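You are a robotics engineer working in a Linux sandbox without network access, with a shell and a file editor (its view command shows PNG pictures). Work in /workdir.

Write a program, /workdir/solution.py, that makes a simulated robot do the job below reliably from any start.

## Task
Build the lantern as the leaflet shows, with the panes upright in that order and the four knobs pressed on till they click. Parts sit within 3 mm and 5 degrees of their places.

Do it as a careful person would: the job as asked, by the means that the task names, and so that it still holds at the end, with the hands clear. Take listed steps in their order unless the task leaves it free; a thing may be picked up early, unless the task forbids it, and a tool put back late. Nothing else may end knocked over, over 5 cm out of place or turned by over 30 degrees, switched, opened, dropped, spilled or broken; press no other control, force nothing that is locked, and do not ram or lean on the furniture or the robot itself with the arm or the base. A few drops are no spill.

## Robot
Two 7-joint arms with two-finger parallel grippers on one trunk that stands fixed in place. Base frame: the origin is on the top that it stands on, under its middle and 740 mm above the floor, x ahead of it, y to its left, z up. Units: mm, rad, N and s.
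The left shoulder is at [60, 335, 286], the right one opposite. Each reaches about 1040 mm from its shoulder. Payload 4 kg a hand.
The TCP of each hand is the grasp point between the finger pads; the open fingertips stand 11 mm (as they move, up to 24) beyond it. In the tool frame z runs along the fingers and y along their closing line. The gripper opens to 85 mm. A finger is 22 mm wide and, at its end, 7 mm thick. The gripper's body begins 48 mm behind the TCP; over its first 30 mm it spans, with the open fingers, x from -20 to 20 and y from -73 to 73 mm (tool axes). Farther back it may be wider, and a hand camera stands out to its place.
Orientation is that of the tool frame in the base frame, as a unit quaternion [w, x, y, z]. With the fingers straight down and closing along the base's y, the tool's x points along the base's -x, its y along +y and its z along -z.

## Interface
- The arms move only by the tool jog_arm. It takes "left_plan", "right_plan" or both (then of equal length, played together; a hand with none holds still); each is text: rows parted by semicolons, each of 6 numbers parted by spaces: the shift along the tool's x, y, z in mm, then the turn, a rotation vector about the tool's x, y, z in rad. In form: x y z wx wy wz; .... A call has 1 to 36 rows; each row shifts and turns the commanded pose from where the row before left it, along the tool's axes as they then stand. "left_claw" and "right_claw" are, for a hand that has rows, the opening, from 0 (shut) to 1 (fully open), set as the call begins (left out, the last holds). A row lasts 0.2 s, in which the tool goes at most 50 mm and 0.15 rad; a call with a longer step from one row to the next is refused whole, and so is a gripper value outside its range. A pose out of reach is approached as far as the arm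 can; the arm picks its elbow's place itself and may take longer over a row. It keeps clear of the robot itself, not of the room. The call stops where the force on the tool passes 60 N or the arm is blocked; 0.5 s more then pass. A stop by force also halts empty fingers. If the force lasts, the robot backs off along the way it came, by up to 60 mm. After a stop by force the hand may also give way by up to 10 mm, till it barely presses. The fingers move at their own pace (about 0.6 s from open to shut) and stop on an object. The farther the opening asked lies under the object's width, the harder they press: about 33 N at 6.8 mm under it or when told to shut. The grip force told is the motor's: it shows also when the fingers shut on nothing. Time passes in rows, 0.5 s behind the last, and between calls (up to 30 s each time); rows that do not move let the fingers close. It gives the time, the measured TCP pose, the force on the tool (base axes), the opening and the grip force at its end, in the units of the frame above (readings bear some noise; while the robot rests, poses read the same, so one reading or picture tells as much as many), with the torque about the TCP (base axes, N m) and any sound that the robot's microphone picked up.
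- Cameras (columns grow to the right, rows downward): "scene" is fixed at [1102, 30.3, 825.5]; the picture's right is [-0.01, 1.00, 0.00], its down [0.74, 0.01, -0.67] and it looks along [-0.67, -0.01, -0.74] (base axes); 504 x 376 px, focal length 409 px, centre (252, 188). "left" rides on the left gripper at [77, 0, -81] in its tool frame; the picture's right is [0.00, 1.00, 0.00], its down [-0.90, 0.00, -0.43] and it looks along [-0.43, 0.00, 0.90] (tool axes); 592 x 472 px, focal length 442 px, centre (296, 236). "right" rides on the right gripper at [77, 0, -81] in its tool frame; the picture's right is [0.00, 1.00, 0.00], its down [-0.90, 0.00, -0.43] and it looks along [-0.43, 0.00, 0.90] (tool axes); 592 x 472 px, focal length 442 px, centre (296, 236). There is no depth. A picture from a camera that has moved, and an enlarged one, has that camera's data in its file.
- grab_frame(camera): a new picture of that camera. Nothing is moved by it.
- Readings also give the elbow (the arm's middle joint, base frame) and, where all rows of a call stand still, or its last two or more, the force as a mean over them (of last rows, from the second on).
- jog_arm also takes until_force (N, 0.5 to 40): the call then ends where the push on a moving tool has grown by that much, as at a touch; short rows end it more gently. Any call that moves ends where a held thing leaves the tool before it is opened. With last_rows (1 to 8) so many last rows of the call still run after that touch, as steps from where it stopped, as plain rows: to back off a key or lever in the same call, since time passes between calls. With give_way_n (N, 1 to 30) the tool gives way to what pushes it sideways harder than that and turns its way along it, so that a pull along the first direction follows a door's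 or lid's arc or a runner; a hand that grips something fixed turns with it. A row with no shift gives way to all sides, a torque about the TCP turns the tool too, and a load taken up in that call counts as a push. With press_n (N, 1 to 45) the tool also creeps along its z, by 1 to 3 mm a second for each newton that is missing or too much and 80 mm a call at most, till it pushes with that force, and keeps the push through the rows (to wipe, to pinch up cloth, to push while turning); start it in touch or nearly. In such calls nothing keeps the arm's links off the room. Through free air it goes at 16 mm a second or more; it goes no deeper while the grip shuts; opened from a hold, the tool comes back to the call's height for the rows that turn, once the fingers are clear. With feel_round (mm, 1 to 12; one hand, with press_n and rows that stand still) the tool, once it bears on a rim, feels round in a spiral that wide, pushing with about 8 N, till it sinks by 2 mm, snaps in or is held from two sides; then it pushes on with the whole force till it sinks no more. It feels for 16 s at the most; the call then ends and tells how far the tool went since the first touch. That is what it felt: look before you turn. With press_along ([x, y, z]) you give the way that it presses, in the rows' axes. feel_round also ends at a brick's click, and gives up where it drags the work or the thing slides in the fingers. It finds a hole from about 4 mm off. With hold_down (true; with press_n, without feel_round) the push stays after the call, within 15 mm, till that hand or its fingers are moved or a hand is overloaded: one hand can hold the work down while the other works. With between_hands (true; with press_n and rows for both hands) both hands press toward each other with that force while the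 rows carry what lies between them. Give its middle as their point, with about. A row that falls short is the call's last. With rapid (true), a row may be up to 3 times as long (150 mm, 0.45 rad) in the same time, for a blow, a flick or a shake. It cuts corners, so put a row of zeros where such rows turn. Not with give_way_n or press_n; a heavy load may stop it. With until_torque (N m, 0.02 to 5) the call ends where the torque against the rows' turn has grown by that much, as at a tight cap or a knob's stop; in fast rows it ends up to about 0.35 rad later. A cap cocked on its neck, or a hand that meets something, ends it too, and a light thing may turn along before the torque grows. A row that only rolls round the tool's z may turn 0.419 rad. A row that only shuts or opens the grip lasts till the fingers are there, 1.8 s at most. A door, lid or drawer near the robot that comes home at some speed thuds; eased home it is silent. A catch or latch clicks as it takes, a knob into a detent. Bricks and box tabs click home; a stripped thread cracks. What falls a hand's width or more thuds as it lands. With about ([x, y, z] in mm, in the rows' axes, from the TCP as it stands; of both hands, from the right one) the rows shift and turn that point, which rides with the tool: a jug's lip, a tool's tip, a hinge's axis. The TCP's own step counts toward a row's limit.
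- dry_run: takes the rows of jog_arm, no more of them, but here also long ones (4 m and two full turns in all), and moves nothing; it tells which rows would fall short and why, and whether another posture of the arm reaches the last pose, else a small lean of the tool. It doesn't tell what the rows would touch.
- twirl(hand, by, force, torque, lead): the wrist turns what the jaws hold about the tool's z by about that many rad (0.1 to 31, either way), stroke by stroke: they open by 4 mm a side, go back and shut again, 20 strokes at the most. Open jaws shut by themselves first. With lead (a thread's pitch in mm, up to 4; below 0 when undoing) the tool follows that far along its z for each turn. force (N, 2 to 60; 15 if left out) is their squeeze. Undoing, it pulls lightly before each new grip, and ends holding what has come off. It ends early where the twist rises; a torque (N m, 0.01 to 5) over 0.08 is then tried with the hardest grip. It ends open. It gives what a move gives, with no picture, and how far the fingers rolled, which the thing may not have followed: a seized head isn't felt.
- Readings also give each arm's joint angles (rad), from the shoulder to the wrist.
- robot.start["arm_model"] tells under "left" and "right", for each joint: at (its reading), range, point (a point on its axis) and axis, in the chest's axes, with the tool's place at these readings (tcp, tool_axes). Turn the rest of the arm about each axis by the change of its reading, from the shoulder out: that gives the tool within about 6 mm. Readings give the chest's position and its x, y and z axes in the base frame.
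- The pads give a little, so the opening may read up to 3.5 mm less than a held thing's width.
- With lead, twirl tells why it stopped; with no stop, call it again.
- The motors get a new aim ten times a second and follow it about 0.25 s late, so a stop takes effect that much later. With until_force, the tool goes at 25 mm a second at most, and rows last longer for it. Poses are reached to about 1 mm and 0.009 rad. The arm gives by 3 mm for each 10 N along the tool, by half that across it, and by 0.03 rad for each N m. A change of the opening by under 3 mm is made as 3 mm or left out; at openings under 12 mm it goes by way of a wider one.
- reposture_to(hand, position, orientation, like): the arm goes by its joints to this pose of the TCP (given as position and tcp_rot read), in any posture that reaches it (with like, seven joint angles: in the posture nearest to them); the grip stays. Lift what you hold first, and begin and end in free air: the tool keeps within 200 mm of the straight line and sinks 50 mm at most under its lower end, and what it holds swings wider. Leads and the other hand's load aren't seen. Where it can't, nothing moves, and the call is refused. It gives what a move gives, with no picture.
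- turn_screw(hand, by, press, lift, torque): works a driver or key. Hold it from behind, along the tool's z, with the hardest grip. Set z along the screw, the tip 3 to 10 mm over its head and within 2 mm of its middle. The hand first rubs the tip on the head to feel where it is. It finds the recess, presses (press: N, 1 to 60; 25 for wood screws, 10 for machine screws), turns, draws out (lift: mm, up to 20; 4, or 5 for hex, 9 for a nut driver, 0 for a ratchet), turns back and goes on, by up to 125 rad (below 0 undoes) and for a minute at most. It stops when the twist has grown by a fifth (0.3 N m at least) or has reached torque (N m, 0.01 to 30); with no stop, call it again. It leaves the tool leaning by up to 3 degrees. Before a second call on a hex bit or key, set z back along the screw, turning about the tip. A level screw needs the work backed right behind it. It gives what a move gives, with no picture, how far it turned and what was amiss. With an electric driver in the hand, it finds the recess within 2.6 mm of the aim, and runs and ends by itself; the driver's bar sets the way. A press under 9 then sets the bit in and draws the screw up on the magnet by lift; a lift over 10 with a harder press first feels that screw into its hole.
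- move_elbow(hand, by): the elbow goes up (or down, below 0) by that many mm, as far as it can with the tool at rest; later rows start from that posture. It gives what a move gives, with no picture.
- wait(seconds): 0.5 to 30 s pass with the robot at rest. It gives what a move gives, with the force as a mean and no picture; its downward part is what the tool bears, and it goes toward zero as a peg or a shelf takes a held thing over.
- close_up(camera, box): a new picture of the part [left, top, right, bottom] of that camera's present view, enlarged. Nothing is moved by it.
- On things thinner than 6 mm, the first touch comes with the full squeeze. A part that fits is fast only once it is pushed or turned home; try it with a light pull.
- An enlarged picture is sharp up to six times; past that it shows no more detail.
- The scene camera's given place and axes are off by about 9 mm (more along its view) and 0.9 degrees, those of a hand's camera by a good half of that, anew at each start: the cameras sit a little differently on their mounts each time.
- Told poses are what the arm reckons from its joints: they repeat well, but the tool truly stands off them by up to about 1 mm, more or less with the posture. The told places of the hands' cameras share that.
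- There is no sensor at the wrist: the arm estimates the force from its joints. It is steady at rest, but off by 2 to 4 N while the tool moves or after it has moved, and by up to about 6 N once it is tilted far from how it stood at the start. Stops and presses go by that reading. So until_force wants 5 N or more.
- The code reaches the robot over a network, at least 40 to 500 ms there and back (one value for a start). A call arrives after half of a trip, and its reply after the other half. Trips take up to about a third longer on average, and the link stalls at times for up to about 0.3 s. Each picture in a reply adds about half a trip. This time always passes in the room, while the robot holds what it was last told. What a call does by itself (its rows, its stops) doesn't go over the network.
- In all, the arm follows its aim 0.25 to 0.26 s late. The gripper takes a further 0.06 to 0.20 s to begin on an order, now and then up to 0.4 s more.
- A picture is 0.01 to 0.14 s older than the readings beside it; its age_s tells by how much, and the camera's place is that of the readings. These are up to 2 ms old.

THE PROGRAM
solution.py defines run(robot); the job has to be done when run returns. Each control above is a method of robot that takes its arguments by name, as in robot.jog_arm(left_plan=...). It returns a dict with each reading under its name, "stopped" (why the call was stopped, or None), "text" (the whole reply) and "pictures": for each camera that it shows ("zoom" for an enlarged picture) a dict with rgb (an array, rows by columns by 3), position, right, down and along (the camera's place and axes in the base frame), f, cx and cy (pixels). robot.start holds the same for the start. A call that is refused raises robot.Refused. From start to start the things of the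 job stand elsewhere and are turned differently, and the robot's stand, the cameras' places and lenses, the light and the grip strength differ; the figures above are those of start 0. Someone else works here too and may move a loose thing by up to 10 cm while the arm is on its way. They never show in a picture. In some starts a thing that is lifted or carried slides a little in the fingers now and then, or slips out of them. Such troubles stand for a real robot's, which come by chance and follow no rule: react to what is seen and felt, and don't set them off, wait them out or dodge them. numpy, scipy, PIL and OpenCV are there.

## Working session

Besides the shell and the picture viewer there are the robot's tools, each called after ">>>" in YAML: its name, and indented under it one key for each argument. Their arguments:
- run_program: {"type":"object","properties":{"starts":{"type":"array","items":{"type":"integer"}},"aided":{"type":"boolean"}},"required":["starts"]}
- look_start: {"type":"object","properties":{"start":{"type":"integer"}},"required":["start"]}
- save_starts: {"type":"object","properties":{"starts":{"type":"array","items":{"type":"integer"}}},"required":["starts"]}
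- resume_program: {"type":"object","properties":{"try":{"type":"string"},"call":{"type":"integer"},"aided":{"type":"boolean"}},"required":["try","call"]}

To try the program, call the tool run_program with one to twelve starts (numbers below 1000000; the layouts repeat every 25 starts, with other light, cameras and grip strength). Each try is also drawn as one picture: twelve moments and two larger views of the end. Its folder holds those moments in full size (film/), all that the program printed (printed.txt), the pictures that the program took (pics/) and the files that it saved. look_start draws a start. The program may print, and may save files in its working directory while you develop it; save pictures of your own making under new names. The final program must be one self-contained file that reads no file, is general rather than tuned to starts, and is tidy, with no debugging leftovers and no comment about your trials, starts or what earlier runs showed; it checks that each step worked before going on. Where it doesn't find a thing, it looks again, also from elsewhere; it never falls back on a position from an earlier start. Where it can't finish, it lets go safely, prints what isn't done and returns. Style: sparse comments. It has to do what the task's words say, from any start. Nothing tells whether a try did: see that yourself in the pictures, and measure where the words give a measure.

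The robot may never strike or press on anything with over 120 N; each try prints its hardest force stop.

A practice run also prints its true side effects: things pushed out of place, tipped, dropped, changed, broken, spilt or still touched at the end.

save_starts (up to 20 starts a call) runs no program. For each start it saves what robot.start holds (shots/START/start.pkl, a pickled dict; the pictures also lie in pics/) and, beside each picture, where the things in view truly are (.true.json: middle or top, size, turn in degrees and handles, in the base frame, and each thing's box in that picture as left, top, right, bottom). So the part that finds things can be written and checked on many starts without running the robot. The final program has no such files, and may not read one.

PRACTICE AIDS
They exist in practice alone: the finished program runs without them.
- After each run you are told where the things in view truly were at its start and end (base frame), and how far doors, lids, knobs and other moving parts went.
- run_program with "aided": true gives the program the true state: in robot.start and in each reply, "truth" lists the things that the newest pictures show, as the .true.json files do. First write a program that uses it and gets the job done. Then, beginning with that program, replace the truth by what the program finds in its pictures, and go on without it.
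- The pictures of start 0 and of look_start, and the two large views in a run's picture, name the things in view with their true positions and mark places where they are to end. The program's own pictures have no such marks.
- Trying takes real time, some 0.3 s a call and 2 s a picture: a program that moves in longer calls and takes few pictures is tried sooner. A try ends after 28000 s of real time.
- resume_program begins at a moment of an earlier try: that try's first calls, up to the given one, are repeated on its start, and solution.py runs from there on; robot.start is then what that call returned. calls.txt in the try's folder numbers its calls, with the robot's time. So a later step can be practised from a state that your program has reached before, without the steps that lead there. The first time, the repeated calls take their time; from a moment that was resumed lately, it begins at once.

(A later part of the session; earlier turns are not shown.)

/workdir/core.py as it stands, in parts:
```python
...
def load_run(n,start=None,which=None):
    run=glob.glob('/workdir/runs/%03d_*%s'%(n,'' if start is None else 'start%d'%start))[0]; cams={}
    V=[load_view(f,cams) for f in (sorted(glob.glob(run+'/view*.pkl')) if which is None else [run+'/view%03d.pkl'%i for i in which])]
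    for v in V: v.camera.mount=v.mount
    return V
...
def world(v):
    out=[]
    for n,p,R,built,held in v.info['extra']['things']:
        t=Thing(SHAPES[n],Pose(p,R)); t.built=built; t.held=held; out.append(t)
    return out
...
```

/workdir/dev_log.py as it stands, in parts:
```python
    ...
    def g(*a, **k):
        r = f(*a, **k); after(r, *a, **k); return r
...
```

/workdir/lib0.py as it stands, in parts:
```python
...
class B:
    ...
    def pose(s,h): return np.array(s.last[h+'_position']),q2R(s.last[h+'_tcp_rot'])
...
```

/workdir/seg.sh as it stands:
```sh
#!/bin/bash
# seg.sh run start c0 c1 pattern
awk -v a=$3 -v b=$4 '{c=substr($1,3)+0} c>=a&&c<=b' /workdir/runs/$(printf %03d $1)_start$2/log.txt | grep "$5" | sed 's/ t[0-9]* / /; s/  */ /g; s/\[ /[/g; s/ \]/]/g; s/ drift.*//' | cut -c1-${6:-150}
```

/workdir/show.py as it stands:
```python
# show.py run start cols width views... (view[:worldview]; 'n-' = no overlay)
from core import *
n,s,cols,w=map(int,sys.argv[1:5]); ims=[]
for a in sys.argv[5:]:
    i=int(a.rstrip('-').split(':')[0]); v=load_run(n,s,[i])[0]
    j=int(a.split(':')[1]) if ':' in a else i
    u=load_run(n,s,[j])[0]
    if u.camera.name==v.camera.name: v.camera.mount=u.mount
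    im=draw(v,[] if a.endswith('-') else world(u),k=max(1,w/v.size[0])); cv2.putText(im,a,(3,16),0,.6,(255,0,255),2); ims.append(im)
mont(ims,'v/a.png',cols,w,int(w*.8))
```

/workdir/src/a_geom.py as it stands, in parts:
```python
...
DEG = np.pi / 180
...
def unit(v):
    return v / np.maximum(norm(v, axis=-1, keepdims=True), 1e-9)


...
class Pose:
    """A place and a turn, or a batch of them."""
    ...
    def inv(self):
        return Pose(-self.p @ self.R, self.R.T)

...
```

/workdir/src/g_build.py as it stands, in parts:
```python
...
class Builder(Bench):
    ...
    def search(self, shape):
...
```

>>> run_program:
  starts: [279,296,277,287,285,299]
  aided: false

```text
start 279: the program ran to its end; ended at 1914 s after 933 calls; force stops 0; side effects: none; picture: runs/047_start279/film.png
truly, at the start (base frame, mm): lantern base middle [460.0, -156.0, 10.0], turned -7.0 degrees; battery tealight middle [328.0, -223.0, 34.0], turned -142.0 degrees; lantern post middle [172.0, -135.0, 69.0], turned 0.0 degrees; lantern post middle [224.0, -135.0, 69.0], turned 0.0 degrees; lantern post middle [276.0, -135.0, 69.0], turned 0.0 degrees; lantern post middle [328.0, -135.0, 69.0], turned 0.0 degrees; blossom pane middle [689.0, -186.0, 59.0], turned 10.0 degrees; sun pane middle [708.0, -301.0, 59.0], turned 10.0 degrees; leaf pane middle [680.0, -129.0, 59.0], turned 10.0 degrees; snowflake pane middle [699.0, -244.0, 59.0], turned 10.0 degrees; lantern frame middle [905.0, -196.0, 12.0], turned -32.0 degrees; lantern knob middle [173.0, -174.0, 27.0], turned 123.0 degrees; lantern knob middle [226.0, -182.0, 27.0], turned -38.0 degrees; lantern knob middle [265.0, -342.0, 11.0], turned 48.0 degrees; lantern knob middle [224.0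, -308.0, 27.0], turned 20.0 degrees; lantern leaflet middle [500.0, 50.0, 133.0], turned 0.0 degrees
truly, at the end (base frame, mm): lantern base middle [544.0, -161.0, 10.0], turned -2.0 degrees; battery tealight middle [543.0, -161.0, 33.0], turned -134.0 degrees; lantern post middle [587.0, -120.0, 73.0], turned 178.0 degrees; lantern post middle [504.0, -117.0, 73.0], turned -92.0 degrees; lantern post middle [584.0, -205.0, 73.0], turned 88.0 degrees; lantern post middle [500.0, -201.0, 73.0], turned -2.0 degrees; blossom pane middle [542.0, -203.0, 70.0], turned -3.0 degrees; sun pane middle [585.0, -162.0, 70.0], turned 88.0 degrees; leaf pane middle [545.0, -119.0, 70.0], turned -1.0 degrees; snowflake pane middle [501.0, -159.0, 70.0], turned 88.0 degrees; lantern frame middle [544.0, -161.0, 125.0], turned 88.0 degrees; lantern knob middle [587.0, -120.0, 141.0], turned 121.0 degrees; lantern knob middle [504.0, -117.0, 141.0], turned -42.0 degrees; lantern knob middle [466.0, -67.0, 9.0], turned -12.0 degrees; lantern knob middle [500.0, -201.0, 141.0], turned 40.0 degrees
Not done: no knob was found. Still to be mounted: knob.

start 296: the program ran to its end; ended at 2403 s after 1266 calls; force stops 0; side effects: none; picture: runs/047_start296/film.png
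truly, at the start (base frame, mm): lantern base middle [407.0, 101.0, 10.0], turned 39.0 degrees; battery tealight middle [317.0, -101.0, 34.0], turned -109.0 degrees; lantern post middle [146.0, -115.0, 69.0], turned 45.0 degrees; lantern post middle [183.0, -79.0, 69.0], turned 45.0 degrees; lantern post middle [220.0, -42.0, 69.0], turned 45.0 degrees; lantern post middle [257.0, -5.0, 69.0], turned 45.0 degrees; blossom pane middle [542.0, 208.0, 59.0], turned 37.0 degrees; sun pane middle [612.0, 115.0, 59.0], turned 37.0 degrees; leaf pane middle [508.0, 254.0, 59.0], turned 37.0 degrees; snowflake pane middle [577.0, 161.0, 59.0], turned 37.0 degrees; lantern frame middle [754.0, 238.0, 14.0], turned 112.0 degrees; lantern knob middle [260.0, -127.0, 27.0], turned 26.0 degrees; lantern knob middle [278.0, -275.0, 11.0], turned 164.0 degrees; lantern knob middle [278.0, -183.0, 27.0], turned 3.0 degrees; lantern knob middle [325.0, -250.0, 11.0], turned -165.0 degrees; lantern leaflet middle [221.0, 215.0, 133.0], turned 40.0 degrees
truly, at the end (base frame, mm): lantern base middle [409.0, 101.0, 10.0], turned 38.0 degrees; lantern post middle [416.0, 160.0, 73.0], turned -142.0 degrees; lantern post middle [350.0, 108.0, 73.0], turned -52.0 degrees; lantern post middle [468.0, 95.0, 73.0], turned 128.0 degrees; lantern post middle [403.0, 42.0, 73.0], turned 39.0 degrees; blossom pane middle [436.0, 68.0, 70.0], turned 39.0 degrees; sun pane middle [442.0, 128.0, 70.0], turned 129.0 degrees; leaf pane middle [384.0, 134.0, 70.0], turned 38.0 degrees; snowflake pane middle [376.0, 75.0, 70.0], turned 128.0 degrees; lantern frame middle [410.0, 101.0, 125.0], turned 38.0 degrees; lantern knob middle [331.0, 146.0, 9.0], turned 54.0 degrees; lantern knob middle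 [468.0, 95.0, 141.0], turned -67.0 degrees; lantern knob middle [350.0, 108.0, 141.0], turned 30.0 degrees; lantern knob middle [403.0, 42.0, 141.0], turned -104.0 degrees
Not done: the time is up. Still to be mounted: knob.

start 277: the program ran to its end; ended at 1255 s after 694 calls; force stops 0; side effects: none; picture: runs/047_start277/film.png
truly, at the start (base frame, mm): lantern base middle [485.0, -158.0, 10.0], turned 27.0 degrees; battery tealight middle [343.0, -237.0, 34.0], turned -92.0 degrees; lantern post middle [172.0, -135.0, 69.0], turned 0.0 degrees; lantern post middle [224.0, -135.0, 69.0], turned 0.0 degrees; lantern post middle [276.0, -135.0, 69.0], turned 0.0 degrees; lantern post middle [328.0, -135.0, 69.0], turned 0.0 degrees; blossom pane middle [666.0, -180.0, 59.0], turned 3.0 degrees; sun pane middle [672.0, -296.0, 59.0], turned 3.0 degrees; leaf pane middle [664.0, -122.0, 59.0], turned 3.0 degrees; snowflake pane middle [669.0, -238.0, 59.0], turned 3.0 degrees; lantern frame middle [854.0, -296.0, 13.0], turned 74.0 degrees; lantern knob middle [136.0, -340.0, 9.0], turned 130.0 degrees; lantern knob middle [180.0, -199.0, 27.0], turned -159.0 degrees; lantern knob middle [224.0, -358.0, 11.0], turned 165.0 degrees; lantern leaflet middle [533.0, 41.0, 133.0], turned 0.0 degrees; lantern post board middle [250.0, -210.0, 8.0], turned 0.0 degrees
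truly, at the end (base frame, mm): lantern base middle [485.0, -158.0, 10.0], turned 27.0 degrees; lantern post middle [503.0, -101.0, 73.0], turned -153.0 degrees; lantern post middle [541.0, -176.0, 73.0], turned 117.0 degrees; lantern post middle [428.0, -139.0, 73.0], turned -63.0 degrees; lantern post middle [466.0, -214.0, 73.0], turned 27.0 degrees; blossom pane middle [466.0, -120.0, 70.0], turned 27.0 degrees; sun pane middle [447.0, -176.0, 70.0], turned -63.0 degrees; leaf pane middle [504.0, -195.0, 70.0], turned 27.0 degrees; snowflake pane middle [522.0, -138.0, 70.0], turned -63.0 degrees; lantern frame middle [485.0, -157.0, 125.0], turned 27.0 degrees; lantern knob middle [466.0, -214.0, 141.0], turned 71.0 degrees; lantern knob middle [503.0, -101.0, 141.0], turned 102.0 degrees; lantern knob middle [541.0, -176.0, 141.0], turned 154.0 degrees; lantern knob middle [428.0, -139.0, 141.0], turned -127.0 degrees
The lantern is built.

start 287: the program ran to its end; ended at 1247 s after 706 calls; force stops 0; side effects: none; picture: runs/047_start287/film.png
truly, at the start (base frame, mm): lantern base middle [462.0, -153.0, 10.0], turned -14.0 degrees; battery tealight middle [376.0, -268.0, 25.0], turned -165.0 degrees; lantern post middle [172.0, -135.0, 69.0], turned 0.0 degrees; lantern post middle [224.0, -135.0, 69.0], turned 0.0 degrees; lantern post middle [276.0, -135.0, 69.0], turned 0.0 degrees; lantern post middle [328.0, -135.0, 69.0], turned 0.0 degrees; blossom pane middle [700.0, -188.0, 59.0], turned 3.0 degrees; sun pane middle [707.0, -303.0, 59.0], turned 3.0 degrees; leaf pane middle [696.0, -130.0, 59.0], turned 3.0 degrees; snowflake pane middle [703.0, -246.0, 59.0], turned 3.0 degrees; lantern frame middle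 [849.0, -150.0, 14.0], turned -38.0 degrees; lantern knob middle [274.0, -276.0, 27.0], turned -75.0 degrees; lantern knob middle [217.0, -209.0, 27.0], turned 137.0 degrees; lantern knob middle [130.0, -293.0, 11.0], turned -169.0 degrees; lantern knob middle [178.0, -47.0, 11.0], turned -109.0 degrees; lantern leaflet middle [445.0, 41.0, 133.0], turned -3.0 degrees
truly, at the end (base frame, mm): lantern base middle [462.0, -153.0, 10.0], turned -14.0 degrees; lantern post middle [514.0, -123.0, 73.0], turned 166.0 degrees; lantern post middle [432.0, -102.0, 73.0], turned -104.0 degrees; lantern post middle [493.0, -204.0, 73.0], turned 76.0 degrees; lantern post middle [411.0, -183.0, 73.0], turned -14.0 degrees; blossom pane middle [452.0, -194.0, 70.0], turned -14.0 degrees; sun pane middle [503.0, -163.0, 70.0], turned 76.0 degrees; leaf pane middle [473.0, -112.0, 70.0], turned -14.0 degrees; snowflake pane middle [422.0, -143.0, 70.0], turned 76.0 degrees; lantern frame middle [463.0, -153.0, 125.0], turned -104.0 degrees; lantern knob middle [432.0, -102.0, 141.0], turned -126.0 degrees; lantern knob middle [493.0, -204.0, 141.0], turned 119.0 degrees; lantern knob middle [411.0, -183.0, 141.0], turned -113.0 degrees; lantern knob middle [514.0, -123.0, 141.0], turned -153.0 degrees
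The lantern is built.

start 285: the program ran to its end; ended at 1305 s after 671 calls; force stops 0; side effects: none; picture: runs/047_start285/film.png
truly, at the start (base frame, mm): lantern base middle [514.0, -168.0, 10.0], turned 24.0 degrees; battery tealight middle [358.0, -348.0, 24.0], turned -175.0 degrees; lantern post middle [222.0, -135.0, 69.0], turned 0.0 degrees; lantern post middle [274.0, -135.0, 69.0], turned 0.0 degrees; lantern post middle [326.0, -135.0, 69.0], turned 0.0 degrees; lantern post middle [378.0, -135.0, 69.0], turned 0.0 degrees; blossom pane middle [724.0, -183.0, 59.0], turned 8.0 degrees; sun pane middle [739.0, -298.0, 59.0], turned 8.0 degrees; leaf pane middle [716.0, -125.0, 59.0], turned 8.0 degrees; snowflake pane middle [731.0, -240.0, 59.0], turned 8.0 degrees; lantern frame middle [902.0, -171.0, 14.0], turned -9.0 degrees; lantern knob middle [197.0, -306.0, 27.0], turned 36.0 degrees; lantern knob middle [266.0, -349.0, 11.0], turned 6.0 degrees; lantern knob middle [187.0, -64.0, 11.0], turned -134.0 degrees; lantern knob middle [241.0, -218.0, 27.0], turned 110.0 degrees; lantern leaflet middle [550.0, 50.0, 133.0], turned 0.0 degrees
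truly, at the end (base frame, mm): lantern base middle [513.0, -168.0, 10.0], turned 24.0 degrees; lantern post middle [535.0, -112.0, 73.0], turned -156.0 degrees; lantern post middle [568.0, -189.0, 73.0], turned 113.0 degrees; lantern post middle [458.0, -146.0, 73.0], turned -66.0 degrees; lantern post middle [491.0, -223.0, 73.0], turned 24.0 degrees; blossom pane middle [496.0, -129.0, 70.0], turned 24.0 degrees; sun pane middle [474.0, -184.0, 70.0], turned -66.0 degrees; leaf pane middle [530.0, -206.0, 70.0], turned 24.0 degrees; snowflake pane middle [552.0, -151.0, 70.0], turned -66.0 degrees; lantern frame middle [513.0, -167.0, 125.0], turned 24.0 degrees; lantern knob middle [568.0, -189.0, 141.0], turned 100.0 degrees; lantern knob middle [491.0, -223.0, 141.0], turned -40.0 degrees; lantern knob middle [535.0, -112.0, 141.0], turned 67.0 degrees; lantern knob middle [458.0, -146.0, 141.0], turned 103.0 degrees
The lantern is built.

start 299: the program ran to its end; ended at 2069 s after 1040 calls; force stops 0; side effects: none; picture: runs/047_start299/film.png
truly, at the start (base frame, mm): lantern base middle [485.0, -166.0, 10.0], turned 7.0 degrees; battery tealight middle [343.0, -306.0, 34.0], turned 13.0 degrees; lantern post middle [172.0, -135.0, 69.0], turned 0.0 degrees; lantern post middle [224.0, -135.0, 69.0], turned 0.0 degrees; lantern post middle [276.0, -135.0, 69.0], turned 0.0 degrees; lantern post middle [328.0, -135.0, 69.0], turned 0.0 degrees; blossom pane middle [701.0, -185.0, 59.0], turned 8.0 degrees; sun pane middle [717.0, -300.0, 59.0], turned 8.0 degrees; leaf pane middle [692.0, -128.0, 59.0], turned 8.0 degrees; snowflake pane middle [709.0, -242.0, 59.0], turned 8.0 degrees; lantern frame middle [866.0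, -177.0, 14.0], turned -73.0 degrees; lantern knob middle [81.0, -204.0, 11.0], turned -31.0 degrees; lantern knob middle [163.0, -266.0, 27.0], turned -22.0 degrees; lantern knob middle [257.0, -341.0, 11.0], turned -158.0 degrees; lantern knob middle [178.0, -388.0, 9.0], turned -26.0 degrees; lantern leaflet middle [500.0, 50.0, 133.0], turned 0.0 degrees
truly, at the end (base frame, mm): lantern base middle [569.0, -159.0, 10.0], turned 3.0 degrees; battery tealight middle [569.0, -159.0, 33.0], turned 22.0 degrees; lantern post middle [609.0, -115.0, 73.0], turned -177.0 degrees; lantern post middle [525.0, -119.0, 73.0], turned -87.0 degrees; lantern post middle [613.0, -199.0, 73.0], turned 93.0 degrees; lantern post middle [529.0, -203.0, 73.0], turned 3.0 degrees; blossom pane middle [571.0, -201.0, 70.0], turned 2.0 degrees; sun pane middle [611.0, -157.0, 70.0], turned 93.0 degrees; leaf pane middle [567.0, -117.0, 70.0], turned 4.0 degrees; snowflake pane middle [527.0, -161.0, 70.0], turned 93.0 degrees; lantern frame middle [570.0, -159.0, 125.0], turned -87.0 degrees; lantern knob middle [609.0, -115.0, 141.0], turned 169.0 degrees; lantern knob middle [529.0, -203.0, 141.0], turned -39.0 degrees; lantern knob middle [458.0, -69.0, 11.0], turned 30.0 degrees; lantern knob middle [525.0, -119.0, 141.0], turned 54.0 degrees
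Not done: the time is up. Still to be mounted: knob.
```

```bash
cd /workdir; for s in 279 299; do echo "== $s"; c=$(grep "STATE 13" runs/047_start$s/log.txt | sed 's/\[c\([0-9]*\).*/\1/'); ./seg.sh 47 $s $c 2000 "plan\|TROUBLE\|MADE\|real\|touch down\|PUT" 135 | head -42; done
```

```text
== 279
[c455 v139] PUT True knob c[505.6 -118.5 142.7] yaw-136.9 lean0.6/167 [-0.71 0.57 2.36] [0.54 0.36 0.21]
[c473 v146] real True knob c[224.2 -308.1 26.3] yaw8.0 lean1.7/147 0.82 [229, 229]
[c473 v146] plan knob right tilt 23 True [-6.89 0. 29.63] 33.4 [291.02 0.14 45.18 -0. 0.39 0.] cost 1 [] cpu 83
[c495 v153] PUT True knob c[412. -192. 142.] yaw-157.0 lean0.6/-149 [-0.66 0.14 1.77] [-0.07 0.55 -0.47]
[c513 v160] real True knob c[485.2 -70.2 9.4] yaw-89.3 lean82.1/-92 0.71 [317, 317]
[c516 v161] MADE ROOM base c[459.1 -155.2 8.7] yaw83.0 lean0.0/0
[c516 v161] TROUBLE the knob lies where no hand can take it
[c525 v164] real True knob c[485. -69.9 9.4] yaw-1.0 lean83.8/-91 0.7 [329, 329]
[c528 v165] MADE ROOM base c[459.4 -155.2 9.2] yaw83.2 lean0.0/0
[c528 v165] TROUBLE the knob lies where no hand can take it
[c537 v168] real True knob c[485.2 -70.1 9.7] yaw-2.2 lean81.8/-92 0.72 [316, 316]
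[c540 v169] MADE ROOM base c[459.7 -155.2 8.6] yaw83.0 lean0.0/0
[c540 v169] TROUBLE the knob lies where no hand can take it
[c574 v181] real False knob c[485.1 -70.3 9.2] yaw-1.3 lean83.2/-90 0.75 [228, 290]
[c592 v187] real False knob c[496.4 -147.8 29.2] yaw93.8 lean55.2/172 0.62 [47, 264]
[c601 v190] real False knob c[406.2 -174.5 29.7] yaw110.7 lean89.2/21 0.44 [116, 283]
[c610 v193] real False knob c[463.6 -120.5 29.4] yaw-1.8 lean75.7/-97 0.82 [81, 278]
[c619 v196] real False knob c[418.3 -100.2 23.] yaw172.6 lean76.1/-98 0.46 [105, 259]
[c628 v199] real False knob c[499.6 -139.8 32.1] yaw-124.2 lean56.6/173 0.57 [76, 272]
[c637 v202] real False knob c[492.7 -184.9 29.9] yaw-88.0 lean139.9/-6 0.52 [38, 364]
[c646 v205] real False knob c[430.6 -200. 28.2] yaw172.7 lean109.2/-97 0.36 [177, 306]
[c656 v208] real False knob c[424. -143.8 32.1] yaw-85.9 lean94.7/-178 0.48 [39, 260]
[c665 v211] real False knob c[523.9 -197.7 10.5] yaw179.3 lean86.8/90 0.3 [167, 256]
[c665 v211] TROUBLE no knob was found
[c674 v214] real True knob c[484.8 -70.1 9.] yaw-1.2 lean81.8/-92 0.72 [318, 318]
[c677 v215] MADE ROOM base c[460. -155. 8.8] yaw83.2 lean0.0/0
[c677 v215] TROUBLE the knob lies where no hand can take it
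[c686 v218] real True knob c[484.8 -69.6 9.1] yaw-1.5 lean83.1/-92 0.71 [323, 323]
[c689 v219] MADE ROOM base c[460. -154.8 8.9] yaw83.2 lean0.0/0
[c689 v219] TROUBLE the knob lies where no hand can take it
[c698 v222] real True knob c[484.9 -70. 9.4] yaw-1.4 lean82.4/-92 0.73 [322, 322]
[c701 v223] MADE ROOM base c[460.1 -155. 9.1] yaw83.2 lean0.0/0
[c701 v223] TROUBLE the knob lies where no hand can take it
[c725 v231] TROUBLE the left camera could not be measured
[c736 v234] real True knob c[484.8 -69.8 9.2] yaw-2.4 lean82.0/-92 0.73 [319, 319]
[c739 v235] MADE ROOM base c[456. -159.8 9.7] yaw82.3 lean0.0/0
[c739 v235] TROUBLE the knob lies where no hand can take it
[c748 v238] real True knob c[484.8 -69.9 8.7] yaw-2.2 lean82.9/-92 0.68 [322, 322]
[c751 v239] MADE ROOM base c[456. -159.8 9.8] yaw82.5 lean0.0/0
[c751 v239] TROUBLE the knob lies where no hand can take it
[c760 v242] real True knob c[485. -70.2 8.8] yaw-1.4 lean81.2/-92 0.69 [317, 317]
[c763 v243] MADE ROOM base c[456. -160. 9.8] yaw82.5 lean0.0/0
== 299
[c558 v158] PUT True knob c[523. -120.5 142.6] yaw-173.1 lean0.5/83 [-0.11 0.34 2.] [0.44 -0.11 -0.21]
[c576 v165] real True knob c[163.7 -266.8 27.1] yaw-0.0 lean1.9/-167 0.82 [238, 238]
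[c576 v165] plan knob right tilt 30 True [-9. 0. 28.59] 33.4 [285.38 0.53 44.99 0.01 0.52 -0.01] cost 2 [] cpu 110
[c598 v172] PUT True knob c[448.9 -213.4 142.5] yaw-162.8 lean0.6/170 [0.12 0.33 2.09] [0.29 0.57 0.3]
[c616 v179] real True knob c[494.3 -90.4 11.4] yaw-0.0 lean2.8/10 0.76 [244, 244]
[c619 v180] MADE ROOM base c[485.4 -166.5 10.] yaw-173.5 lean0.0/0
[c619 v180] TROUBLE the knob lies where no hand can take it
[c628 v183] real True knob c[494.5 -90.5 11.5] yaw0.0 lean2.6/161 0.8 [235, 236]
[c631 v184] MADE ROOM base c[485.7 -166.9 10.3] yaw-173.0 lean0.0/0
[c631 v184] TROUBLE the knob lies where no hand can take it
[c640 v187] real True knob c[494.7 -90.3 11.5] yaw0.0 lean1.7/167 0.8 [226, 226]
[c643 v188] MADE ROOM base c[485.8 -166.8 10.2] yaw-173.0 lean0.0/0
[c643 v188] TROUBLE the knob lies where no hand can take it
[c671 v198] real False knob c[528.8 -117.9 32.1] yaw-81.3 lean82.5/-173 0.67 [76, 278]
[c686 v203] real False knob c[522.8 -178.3 29.9] yaw-86.6 lean68.1/-173 0.62 [59, 276]
[c713 v212] real False knob c[494.9 -90.1 12.] yaw-0.0 lean2.7/-162 0.88 [132, 221]
[c722 v215] real False knob c[676.4 -253.2 4.6] yaw98.2 lean89.7/8 0.42 [144, 311]
[c731 v218] real False knob c[691.1 -176.9 30.5] yaw-172.0 lean90.9/98 0.27 [273, 298]
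[c740 v221] real False knob c[524.8 -179.9 30.1] yaw-83.8 lean55.3/-173 0.63 [68, 271]
[c749 v224] real False knob c[669.9 -247. 28.7] yaw100.2 lean72.6/8 0.36 [275, 276]
[c768 v230] real False knob c[535.4 -202.9 32.1] yaw-172.2 lean77.0/95 0.48 [88, 274]
[c777 v233] real False knob c[671.9 -130.5 11.4] yaw15.2 lean10.8/-14 0.51 [56, 232]
[c786 v236] real False knob c[643.5 -166.7 9.5] yaw-6.3 lean67.3/-90 0.28 [275, 275]
[c804 v242] real False knob c[494.4 -90.2 11.7] yaw0.0 lean3.3/-32 0.84 [173, 201]
[c804 v242] TROUBLE no knob was found
[c813 v245] real True knob c[494.3 -90.4 11.7] yaw-0.0 lean2.2/13 0.79 [243, 243]
[c816 v246] MADE ROOM base c[485.3 -166.4 10.5] yaw-173.4 lean0.0/0
[c816 v246] TROUBLE the knob lies where no hand can take it
[c825 v249] real True knob c[494.5 -90.6 11.4] yaw0.0 lean2.5/163 0.8 [232, 234]
[c828 v250] MADE ROOM base c[485.7 -167. 10.2] yaw-173.0 lean0.0/0
[c828 v250] TROUBLE the knob lies where no hand can take it
[c837 v253] real True knob c[494.6 -90.4 11.7] yaw0.0 lean2.4/165 0.81 [234, 234]
[c840 v254] MADE ROOM base c[485.7 -166.8 10.4] yaw-173.0 lean0.0/0
[c840 v254] TROUBLE the knob lies where no hand can take it
[c903 v275] real False knob c[518.2 -147. 30.] yaw-79.8 lean68.8/-173 0.64 [51, 268]
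[c913 v278] real False knob c[635.3 -336. 10.1] yaw145.3 lean127.9/93 0.34 [105, 168]
[c922 v281] real False knob c[694. -304.2 31.3] yaw6.5 lean78.8/-82 0.4 [344, 362]
[c931 v284] real False knob c[521.5 -187.8 28.5] yaw-92.0 lean74.1/-174 0.59 [86, 302]
[c940 v287] real False knob c[519.3 -157.6 29.3] yaw-78.8 lean69.0/-173 0.69 [58, 274]
[c949 v290] real False knob c[520.4 -159.3 30.9] yaw-84.8 lean67.5/-173 0.66 [56, 273]
[c967 v296] real False knob c[554. -168.4 26.1] yaw96.0 lean103.9/7 0.47 [123, 354]
[c967 v296] TROUBLE no knob was found
```

```bash
cd /workdir && ./seg.sh 47 279 700 2000 "calibrate\|touch down\|RELOC\|TROUBLE [^k]*$\|plan" 130 | head -12; ./seg.sh 47 279 763 2000 "TROUBLE" 80 | tail -4;  echo == 299; ./seg.sh 47 299 967 2000 "calibrate\|touch down\|RELOC\|TROUBLE\|plan" 130 | head -9; echo == 296;  c=$(grep "STATE 13" runs/047_start296/log.txt | sed 's/\[c\([0-9]*\).*/\1/'); ./seg.sh 47 296 $c 2000 "plan\|TROUBLE\|touch down\|PUT\|real True" 120 | head -24; for s in 277 287 285; do echo == $s; ./seg.sh 47 $s 0 2000 "POCKET D\|TROUBLE\|MADE" 90; done
```

```text
[c721 v229] calibrate [0.63 0.32 0.63 0.67 0.43 0.49] [0.8 -1.96 5.13] [-0.27 0.14 -0.5] base c[457.5 -155.3 9.7] yaw82.8 lean0.0/
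[c721 v229] calibrate [0.6 0.33 0.93 0.66 0.52 0.76] [0.42 -1.89 5.63] [-0.23 0.16 -0.49] base c[457.8 -155.4 9.7] yaw82.9 lean0.0
[c725 v231] RELOCATED base c[456.1 -159.1 9.7] yaw82.3 lean0.0/0
[c725 v231] TROUBLE the left camera could not be measured
[c783 v249] calibrate [0.46 0.23 0.83 0.78 0.53 0.7] [0.48 -2.94 6.13] [-0.39 0.16 -0.52] base c[457.9 -155.5 9.7] yaw82.9 lean0.0
[c783 v249] calibrate [0.54 0.33 0.78 0.6 0.49 0.53] [0.88 -2.97 5.66] [-0.43 0.14 -0.52] base c[457.6 -155.4 9.7] yaw82.9 lean0.0
[c883 v281] touch down stopped in row 19 (right hand): the force on the tool changed by as much as was asked; the commanded pose n
[c895 v285] RELOCATED base c[458.8 -154.5 10.2] yaw83.6 lean0.0/0
[c914 v289] touch down None [380.61 -147. 29.53] [0.42 -0. -0.91] [380. -147.47 29.37]
[c931 v293] RELOCATED base c[544. -159.9 9.4] yaw87.6 lean0.0/0
[c895 v285] TROUBLE the knob lies where no hand can take it
[c931 v293] TROUBLE the knob lies where no hand can take it
[c931 v293] TROUBLE no knob was found
[c931 v293] TROUBLE no knob was found
== 299
[c967 v296] TROUBLE no knob was found
[c986 v300] touch down stopped in row 20 (left hand): the force on the tool changed by as much as was asked; the commanded pose no
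[c998 v304] RELOCATED base c[484.7 -167.1 9.8] yaw-173.4 lean0.0/0
[c998 v304] TROUBLE the knob lies where no hand can take it
[c1024 v311] touch down None [406.01 -175.03 28.89] [0.42 -0. -0.91] [405.81 -174.99 29.59]
[c1038 v315] RELOCATED base c[570.3 -159.7 10.1] yaw-177.1 lean0.0/0
[c1038 v315] TROUBLE the knob lies where no hand can take it
[c1038 v315] TROUBLE the time is up
[c1038 v315] TROUBLE the time is up
== 296
[c484 v143] PUT True knob c[351.1 108.8 142.6] yaw-121.6 lean0.9/-134 [-0.38 0.19 1.76] [0.2 0.9 -0.05]
[c502 v150] real True knob c[278.4 -274.6 10.4] yaw0.0 lean1.8/92 0.73 [216, 231]
[c502 v150] plan knob right tilt 15 True [-9.49 0. 29.09] 33.4 [287.09 -0.01 28.83 0.17 0.2 -0.69] cost 2 [] cpu 88
[c524 v157] PUT True knob c[468.8 95.7 142.6] yaw-91.7 lean0.5/-120 [-0.35 0.48 1.62] [0.25 0.47 -0.31]
[c546 v164] real True knob c[332. 146.2 9.5] yaw29.3 lean82.8/-61 0.75 [280, 280]
[c549 v165] TROUBLE the knob lies where no hand can take it
[c561 v168] real True knob c[332.1 146.3 9.4] yaw28.5 lean82.0/-62 0.76 [280, 280]
[c564 v169] TROUBLE the knob lies where no hand can take it
[c573 v172] real True knob c[332.1 146.4 10.3] yaw28.5 lean79.5/-62 0.76 [275, 275]
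[c576 v173] TROUBLE the knob lies where no hand can take it
[c752 v232] TROUBLE no knob was found
[c761 v235] real True knob c[332.1 146.2 9.3] yaw27.0 lean79.9/-63 0.76 [271, 271]
[c764 v236] TROUBLE the knob lies where no hand can take it
[c773 v239] real True knob c[332.1 146.3 9.2] yaw28.7 lean79.7/-61 0.77 [279, 279]
[c776 v240] TROUBLE the knob lies where no hand can take it
[c785 v243] real True knob c[332. 146.2 9.8] yaw29.3 lean79.4/-60 0.75 [279, 279]
[c788 v244] TROUBLE the knob lies where no hand can take it
[c1004 v315] TROUBLE no knob was found
[c1015 v318] real True knob c[331.8 146.2 9.8] yaw29.2 lean81.0/-62 0.77 [279, 279]
[c1018 v319] TROUBLE the knob lies where no hand can take it
[c1027 v322] real True knob c[331.9 146.2 9.7] yaw29.2 lean80.0/-62 0.8 [292, 292]
[c1030 v323] TROUBLE the knob lies where no hand can take it
[c1039 v326] real True knob c[331.8 146.1 9.4] yaw28.6 lean80.4/-62 0.8 [295, 295]
[c1042 v327] TROUBLE the knob lies where no hand can take it
== 277
[c61 v15] MADE ROOM base c[484.7 -156.8 9.7] yaw27.6 lean0.0/0
[c61 v15] TROUBLE the knob lies where no hand can take it
[c75 v18] MADE ROOM base c[484.7 -156.8 9.7] yaw27.6 lean0.0/0
[c75 v18] TROUBLE the knob lies where no hand can take it
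[c90 v21] MADE ROOM base c[484.7 -156.8 9.7] yaw27.6 lean0.0/0
[c90 v21] TROUBLE the knob lies where no hand can take it
[c104 v24] MADE ROOM base c[484.7 -156.8 9.7] yaw27.6 lean0.0/0
[c104 v24] TROUBLE the knob lies where no hand can take it
[c104 v24] TROUBLE the knob lies where no hand can take it
[c104 v24] POCKET DONE
[c428 v127] TROUBLE the frame has shifted in the fingers
[c550 v166] TROUBLE the knob does not sit in its place
[c576 v171] TROUBLE the knob does not sit in its place
[c648 v193] TROUBLE the knob does not sit in its place
== 287
[c61 v15] MADE ROOM base c[462.1 -153.4 9.7] yaw75.9 lean0.0/0
[c61 v15] TROUBLE the knob lies where no hand can take it
[c76 v18] MADE ROOM base c[462.1 -153.4 9.7] yaw75.9 lean0.0/0
[c76 v18] TROUBLE the knob lies where no hand can take it
[c92 v21] MADE ROOM base c[462.1 -153.4 9.7] yaw75.9 lean0.0/0
[c92 v21] TROUBLE the knob lies where no hand can take it
[c106 v24] MADE ROOM base c[462.1 -153.4 9.7] yaw75.9 lean0.0/0
[c106 v24] TROUBLE the knob lies where no hand can take it
[c106 v24] TROUBLE the knob lies where no hand can take it
[c106 v24] POCKET DONE
[c568 v169] TROUBLE the knob has shifted in the fingers
[c623 v197] TROUBLE the knob does not go in
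[c630 v199] TROUBLE the knob has shifted in the fingers
[c635 v201] TROUBLE the knob has shifted in the fingers
[c643 v205] TROUBLE the knob has shifted in the fingers
[c653 v209] TROUBLE the knob has shifted in the fingers
[c663 v210] TROUBLE the knob does not sit in its place
== 285
[c73 v17] POCKET DONE
[c411 v123] TROUBLE the knob has shifted in the fingers
[c556 v175] TROUBLE the left camera could not be measured
[c587 v181] TROUBLE the knob does not sit in its place
[c613 v186] TROUBLE the knob does not sit in its place
[c643 v195] TROUBLE the base was not where it had been seen
```

```bash
cd /workdir; python3 - <<'EOF'
import glob,re
a=[];b=[]
for f in sorted(glob.glob('runs/03[4-9]*/log.txt')+glob.glob('runs/04[5-7]*/log.txt')):
    n=0;k=0
    for l in open(f):
        m=re.search(r'STATE (\d+)',l)
        if m: n=int(m.group(1))
        m=re.search(r'calibrate \[([^\]]*)\]',l)
        if m:
            k+=1
            if k%2==0: (b if n else a).append((max(map(float,m.group(1).split())),n))
print('first',sorted(x for x,_ in a)[-6:],len(a)); print(sorted(b)[-16:],len(b))
EOF
./seg.sh 47 287 585 665 "plan\|TROUBLE\|took\|gauge\|lower\|PUT\|inspect\|off " 125 | head -40
```

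```text
first [0.31, 0.32, 0.33, 0.38, 0.43, 0.72] 70
[(0.43, 10), (0.45, 14), (0.5, 10), (0.53, 10), (0.54, 14), (0.55, 10), (0.55, 14), (0.56, 11), (0.59, 10), (0.6, 10), (0.65, 10), (0.73, 14), (0.78, 14), (0.85, 10), (0.9, 14), (0.93, 14)] 39
[c585 v177] lower False [0. 0. -0.02]
[c587 v179] gauge 2 0.63 [0.05 -0.15 -0.36] [-0.36 -0.45 0.62]
[c587 v179] off [2.01 0.2 14.34] [0.39 -0.71 0.06]
[c589 v179] lower False [0. 0. 0.03]
[c591 v181] gauge 2 0.61 [0.03 -0.16 -0.39] [-0.44 -0.57 0.74]
[c591 v181] off [-2.36 0.06 13.68] [0.55 -0.84 -0.05]
[c594 v183] gauge 2 0.62 [0.06 -0.18 -0.4] [-0.45 -0.7 0.77]
[c594 v183] off [-1.05 0.86 13.04] [0.36 0.14 -0.07]
[c596 v183] lower False [0. 0. -0.06]
[c598 v185] gauge 2 0.62 [0.03 -0.19 -0.42] [-0.44 -0.85 0.76]
[c598 v185] off [2.29 -1.32 13.88] [0.22 -0.24 -0.12]
[c600 v185] lower False [0. 0. 0.17]
[c602 v187] gauge 2 0.61 [0.03 -0.18 -0.45] [-0.45 -0.97 0.79]
[c602 v187] off [1.7 0.69 13.54] [0.24 -0.13 -0.13]
[c604 v187] lower False [0. 0. 0.08]
[c606 v189] gauge 2 0.63 [0.1 -0.16 -0.46] [-0.46 -1.14 0.79]
[c606 v189] off [-2.16 1.22 13.41] [0.24 -0.28 -0.21]
[c608 v189] lower False [0. 0. 0.11]
[c610 v191] gauge 2 0.62 [0.11 -0.16 -0.47] [-0.51 -1.22 0.88]
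[c610 v191] off [-1.54 -1.15 13.52] [0.35 -0.38 -0.1]
[c612 v191] lower False [0. 0. 0.12]
[c614 v193] gauge 2 0.6 [0.04 -0.19 -0.5] [-0.49 -1.31 0.86]
[c614 v193] off [-1.89 1.23 14.03] [0.14 -0.71 -0.22]
[c616 v193] lower False [0. 0. 0.08]
[c618 v195] gauge 2 0.58 [0.07 -0.18 -0.52] [-0.48 -1.43 0.85]
[c618 v195] off [4.82 0.11 13.71] [0.41 -0.78 -0.17]
[c621 v197] gauge 2 0.61 [0.09 -0.18 -0.52] [-0.48 -1.5 0.84]
[c621 v197] off [-1. 0.37 12.82] [0.4 -0.85 -0.15]
[c623 v197] lower False [0. 0. -0.03]
[c623 v197] TROUBLE the knob does not go in
[c630 v199] gauge 2 0.63 [-0. -0. 0.] [0. 0. 0.]
[c630 v199] TROUBLE the knob has shifted in the fingers
[c635 v201] gauge 2 0.57 [0. -0. 0.] [0. 0. 0.]
[c635 v201] TROUBLE the knob has shifted in the fingers
[c640 v203] gauge 2 0.63 [0.21 0.06 -0.39] [-0.33 4.51 0.5]
[c640 v203] off [-1.31 0.97 48.94] [0.3 4.58 -0.26]
[c643 v205] gauge 2 0.39 [-0. -0. 0.] [0. 0. 0.]
[c643 v205] TROUBLE the knob has shifted in the fingers
[c650 v207] gauge 2 0.62 [-0.08 -0. -5.54] [-0.21 -1.94 0.25]
[c650 v207] off [-2.85 1.32 53.89] [0.23 -2.1 -0.04]
```

```bash
cd /workdir && ./seg.sh 47 285 540 671 "plan\|TROUBLE\|watch\|RELOC\|PUT\|calibrate" 135 | head -24
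```

```text
[c552 v173] calibrate [0.63 0.68 0.69 0.78 0.66 0.67] [6.9 2.42 1.09] [0.02 0.36 -0.43] base c[514.5 -168.4 9.7] yaw113.9 lean0.0/0
[c552 v173] calibrate [0.68 0.7 0.79 0.75 0.79 0.9] [6.34 2.78 1.13] [0.05 0.42 -0.42] base c[514.4 -168.3 9.7] yaw113.9 lean0.0/0
[c556 v175] RELOCATED base c[514.9 -177.5 9.7] yaw113.3 lean0.0/0
[c556 v175] TROUBLE the left camera could not be measured
[c570 v179] plan knob right tilt 8 False [4.72 0. 28.77] 30 [471.01 0.63 27.22 -0.12 -0.05 1.99] cost 35 [11, 11, 11, 11, 11, 11, 11, 1
[c587 v181] PUT False knob c[600.4 -300.3 9.6] yaw179.9 lean0.3/1 [-52.91 181.32 -131.11] [-0. -0.3 -3.42]
[c587 v181] TROUBLE the knob does not sit in its place
[c596 v184] plan knob right tilt 75 True [-19.32 0. 18.18] 33.4 [506.83 0.11 29.8 -0.09 -0.1 -1.21] cost 14 [11, 11, 11, 11, 11, 11, 11
[c613 v186] PUT False knob c[519.9 -319.4 10.8] yaw3.9 lean85.1/-60 [121.32 -145.18 -120.15] [17.45 83.28 -2.86]
[c613 v186] TROUBLE the knob does not sit in its place
[c622 v189] plan knob right tilt 38 True [16.14 0. 25.82] 33.4 [606.7 -0.33 26.98 0.53 0.59 -0.73] cost 5 [11, 11, 11, 11, 11, 11, 11, 
[c643 v195] RELOCATED base c[514.2 -167.9 9.6] yaw113.8 lean0.0/0
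[c643 v195] TROUBLE the base was not where it had been seen
[c648 v197] watch 2 base c[513.7 -167.5 9.6] yaw113.8 lean0.0/0 [0.45, 0.68]
[c651 v199] watch 2 base c[513.8 -168.8 9.7] yaw113.5 lean0.0/0 [0.48, 0.65]
[c655 v201] watch 2 base c[513.9 -168.7 9.7] yaw113.3 lean0.0/0 [0.49, 0.63]
[c660 v203] watch 2 base c[513.1 -168.7 9.4] yaw113.9 lean0.0/0 [0.46, 0.69]
[c660 v203] PUT True knob c[535.1 -113.4 142.6] yaw-126.4 lean0.4/176 [-0.13 0.45 2.17] [0.37 0.23 -0.23]
[c664 v205] watch 2 base c[514.1 -167.8 10.2] yaw113.8 lean0.0/0 [0.67, 0.7]
[c669 v207] watch 2 base c[514.3 -167.7 10.7] yaw113.8 lean0.0/0 [0.65, 0.7]
```

```bash
cd /workdir && ./seg.sh 47 287 535 583 "plan\|TROUBLE\|took\|gauge\|inspect\|real" 130 | head -9; ./seg.sh 47 287 653 706 "plan\|TROUBLE\|took\|PUT\|real" 130 | head; python3 show.py 47 287 4 400 163 164 165 166 168 170 178 179
```

```text
[c553 v166] real True knob c[294.6 -259.1 24.9] yaw10.3 lean85.8/6 0.83 [262, 262]
[c553 v166] inspect True knob c[294.6 -259.1 24.9] yaw10.3 lean85.8/6
[c553 v166] plan knob right tilt 52 True [-17.39 0. 23.19] 33.4 [424.57 0.21 43.18 0.06 0.58 3.04] cost 8 [11, 11, 11, 11, 11, 11,
[c562 v167] took knob c[293.7 -258.5 55.6] yaw12.4 lean86.0/6 width 19.2 30.9
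[c568 v169] gauge 2 0.59 [-0. -0. 0.] [0. 0. 0.]
[c568 v169] TROUBLE the knob has shifted in the fingers
[c573 v171] gauge 2 0.65 [-0.08 -0.02 -0.28] [-0.03 -0.14 0.05]
[c576 v173] gauge 2 0.62 [-0.01 -0.05 -0.32] [-0.13 -0.22 0.22]
[c579 v175] gauge 2 0.65 [0.07 -0.07 -0.34] [-0.2 -0.31 0.34]
[c653 v209] TROUBLE the knob has shifted in the fingers
[c663 v210] PUT False knob c[460. -299.7 11.4] yaw1.6 lean84.4/-0 [30.55 -194.48 -119.9] [-2.64 84.35 3.18]
[c663 v210] TROUBLE the knob does not sit in its place
[c673 v213] real True knob c[460.2 -300.8 9.5] yaw0.5 lean82.8/-5 0.74 [302, 302]
[c673 v213] plan knob right tilt 38 True [16.14 0. 25.82] 33.4 [632.11 0.01 27.43 0.09 0.79 -0.09] cost 6 [11, 11, 11, 11, 11, 11,
[c682 v214] took knob c[461.7 -301. 39.1] yaw-179.6 lean82.9/-5 width 19.2 30.6
[c695 v220] PUT True knob c[432.2 -102.9 141.7] yaw-114.0 lean0.7/-180 [0.17 -0.52 1.41] [0.67 0.3 0.23]
```

View /workdir/v/a.png

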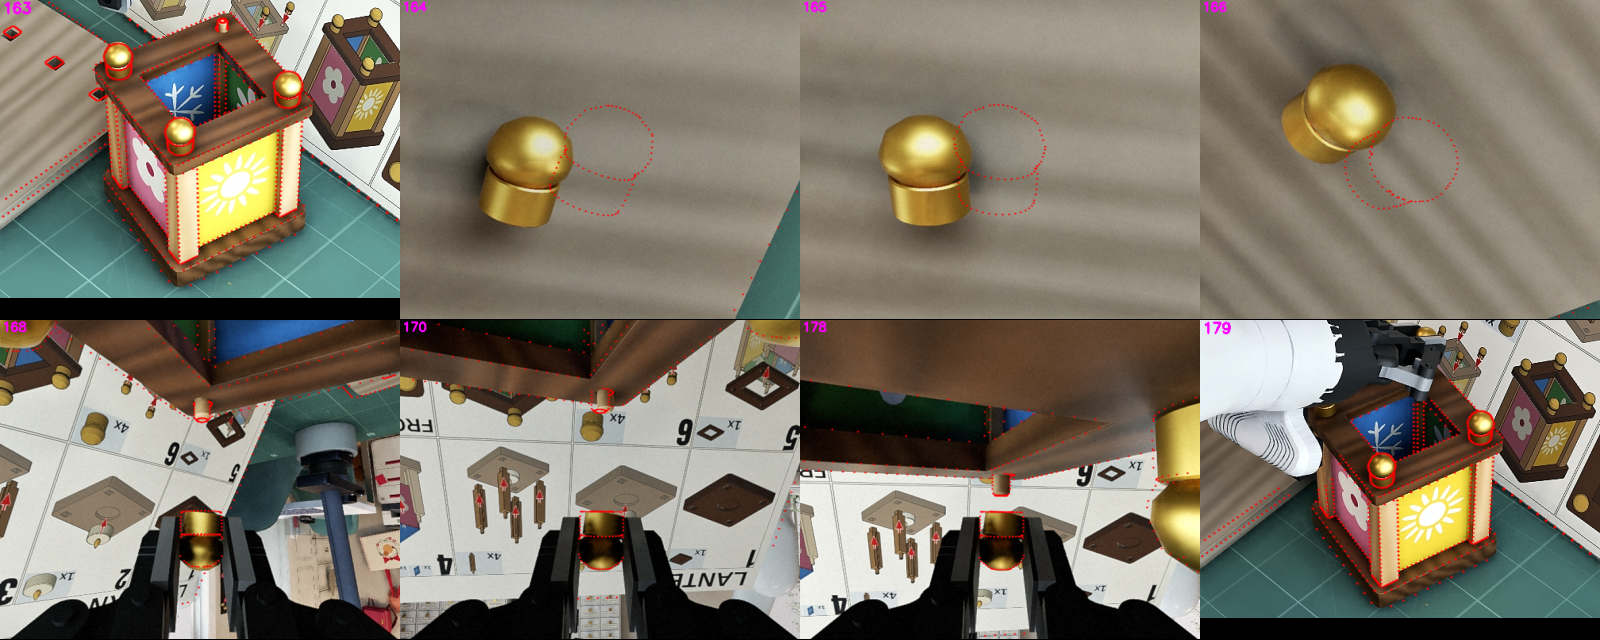

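```bash
cd /workdir && grep -n "^def apart" -A4 src/a_geom.py; python3 - <<'EOF'
from core import *
for i in (168,170,172,178,196,198,200,202,204,206,208):
    v=load_run(47,287,[i])[0]; k=[t for t in world(v) if t.held][0]; T=Pose(*v.info['extra']['tool']); g=T.inv()@k.pose
    print(i,g.p,g@(Z*13),round(np.arctan2(g.z[0],-g.z[2])/DEG,1),'sight',unit(k.pose.p-v.pose.p))
EOF
python3 - <<'EOF'
import glob,re,collections
C=collections.Counter()
for f in sorted(glob.glob('runs/03[4-9]*/log.txt')+glob.glob('runs/04[5-7]*/log.txt')):
    key=None;n=0
    for l in open(f):
        m=re.search(r'plan knob (\w+) tilt (\d+) True \[\s*(\S+)',l)
        if m: key=(int(m.group(2))//15*15*(1 if float(m.group(3))>0 else -1)); n=0
        if key is not None and 'lower False' in l: n+=1
        if key is not None and ('PUT True knob' in l or 'knob does not go in' in l): C[key,'n']+=1; C[key,'miss']+=n; key=None
for k in sorted({k for k,_ in C}): print(k,C[k,'n'],C[k,'miss'])
EOF
```

```text
109:def apart(a, b):
110-    return norm(a.p - b.p, axis=-1) + 100 * twist_between(a, b)
111-
112-
113-def standing(p, yaw=0.0):
168 [ 8.48 -0.   28.47] [-1.84 -0.   20.56] -52.5 sight [-0.73  0.68 -0.1 ]
170 [12.32  0.09 23.  ] [ 1.28  0.04 16.13] -58.1 sight [-0.12  0.99 -0.  ]
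172 [12.21  0.09 22.75] [ 1.19  0.03 15.85] -57.9 sight [-0.12  0.99  0.  ]
178 [12.33  0.15 22.72] [ 1.34 -0.03 15.77] -57.7 sight [-0.12  0.99  0.  ]
196 [12.1   0.18 22.79] [ 1.25 -0.09 15.64] -56.7 sight [-0.12  0.99 -0.01]
198 [12.11  0.18 22.8 ] [ 1.26 -0.08 15.64] -56.6 sight [ 0.22  0.98 -0.  ]
200 [ 6.55  0.33 28.69] [-2.99 -0.01 19.86] -47.2 sight [-0.9   0.39 -0.17]
202 [ 9.89  0.29 25.53] [-0.58 -0.14 17.84] -53.7 sight [ 0.23  0.97 -0.07]
204 [11.14  0.52 24.32] [ 0.09 -0.04 17.48] -58.3 sight [0.23 0.97 0.01]
206 [ 7.46  0.51 34.  ] [-2.39 -0.05 25.53] -49.3 sight [-0.28  0.95 -0.16]
208 [ 6.63  0.62 28.7 ] [-2.93 -0.01 19.9 ] -47.4 sight [-0.28  0.94 -0.18]
-60 1 8
-45 3 10
-30 44 0
-15 88 0
0 79 1
15 4 0
30 17 1
45 11 0
60 1 0
```

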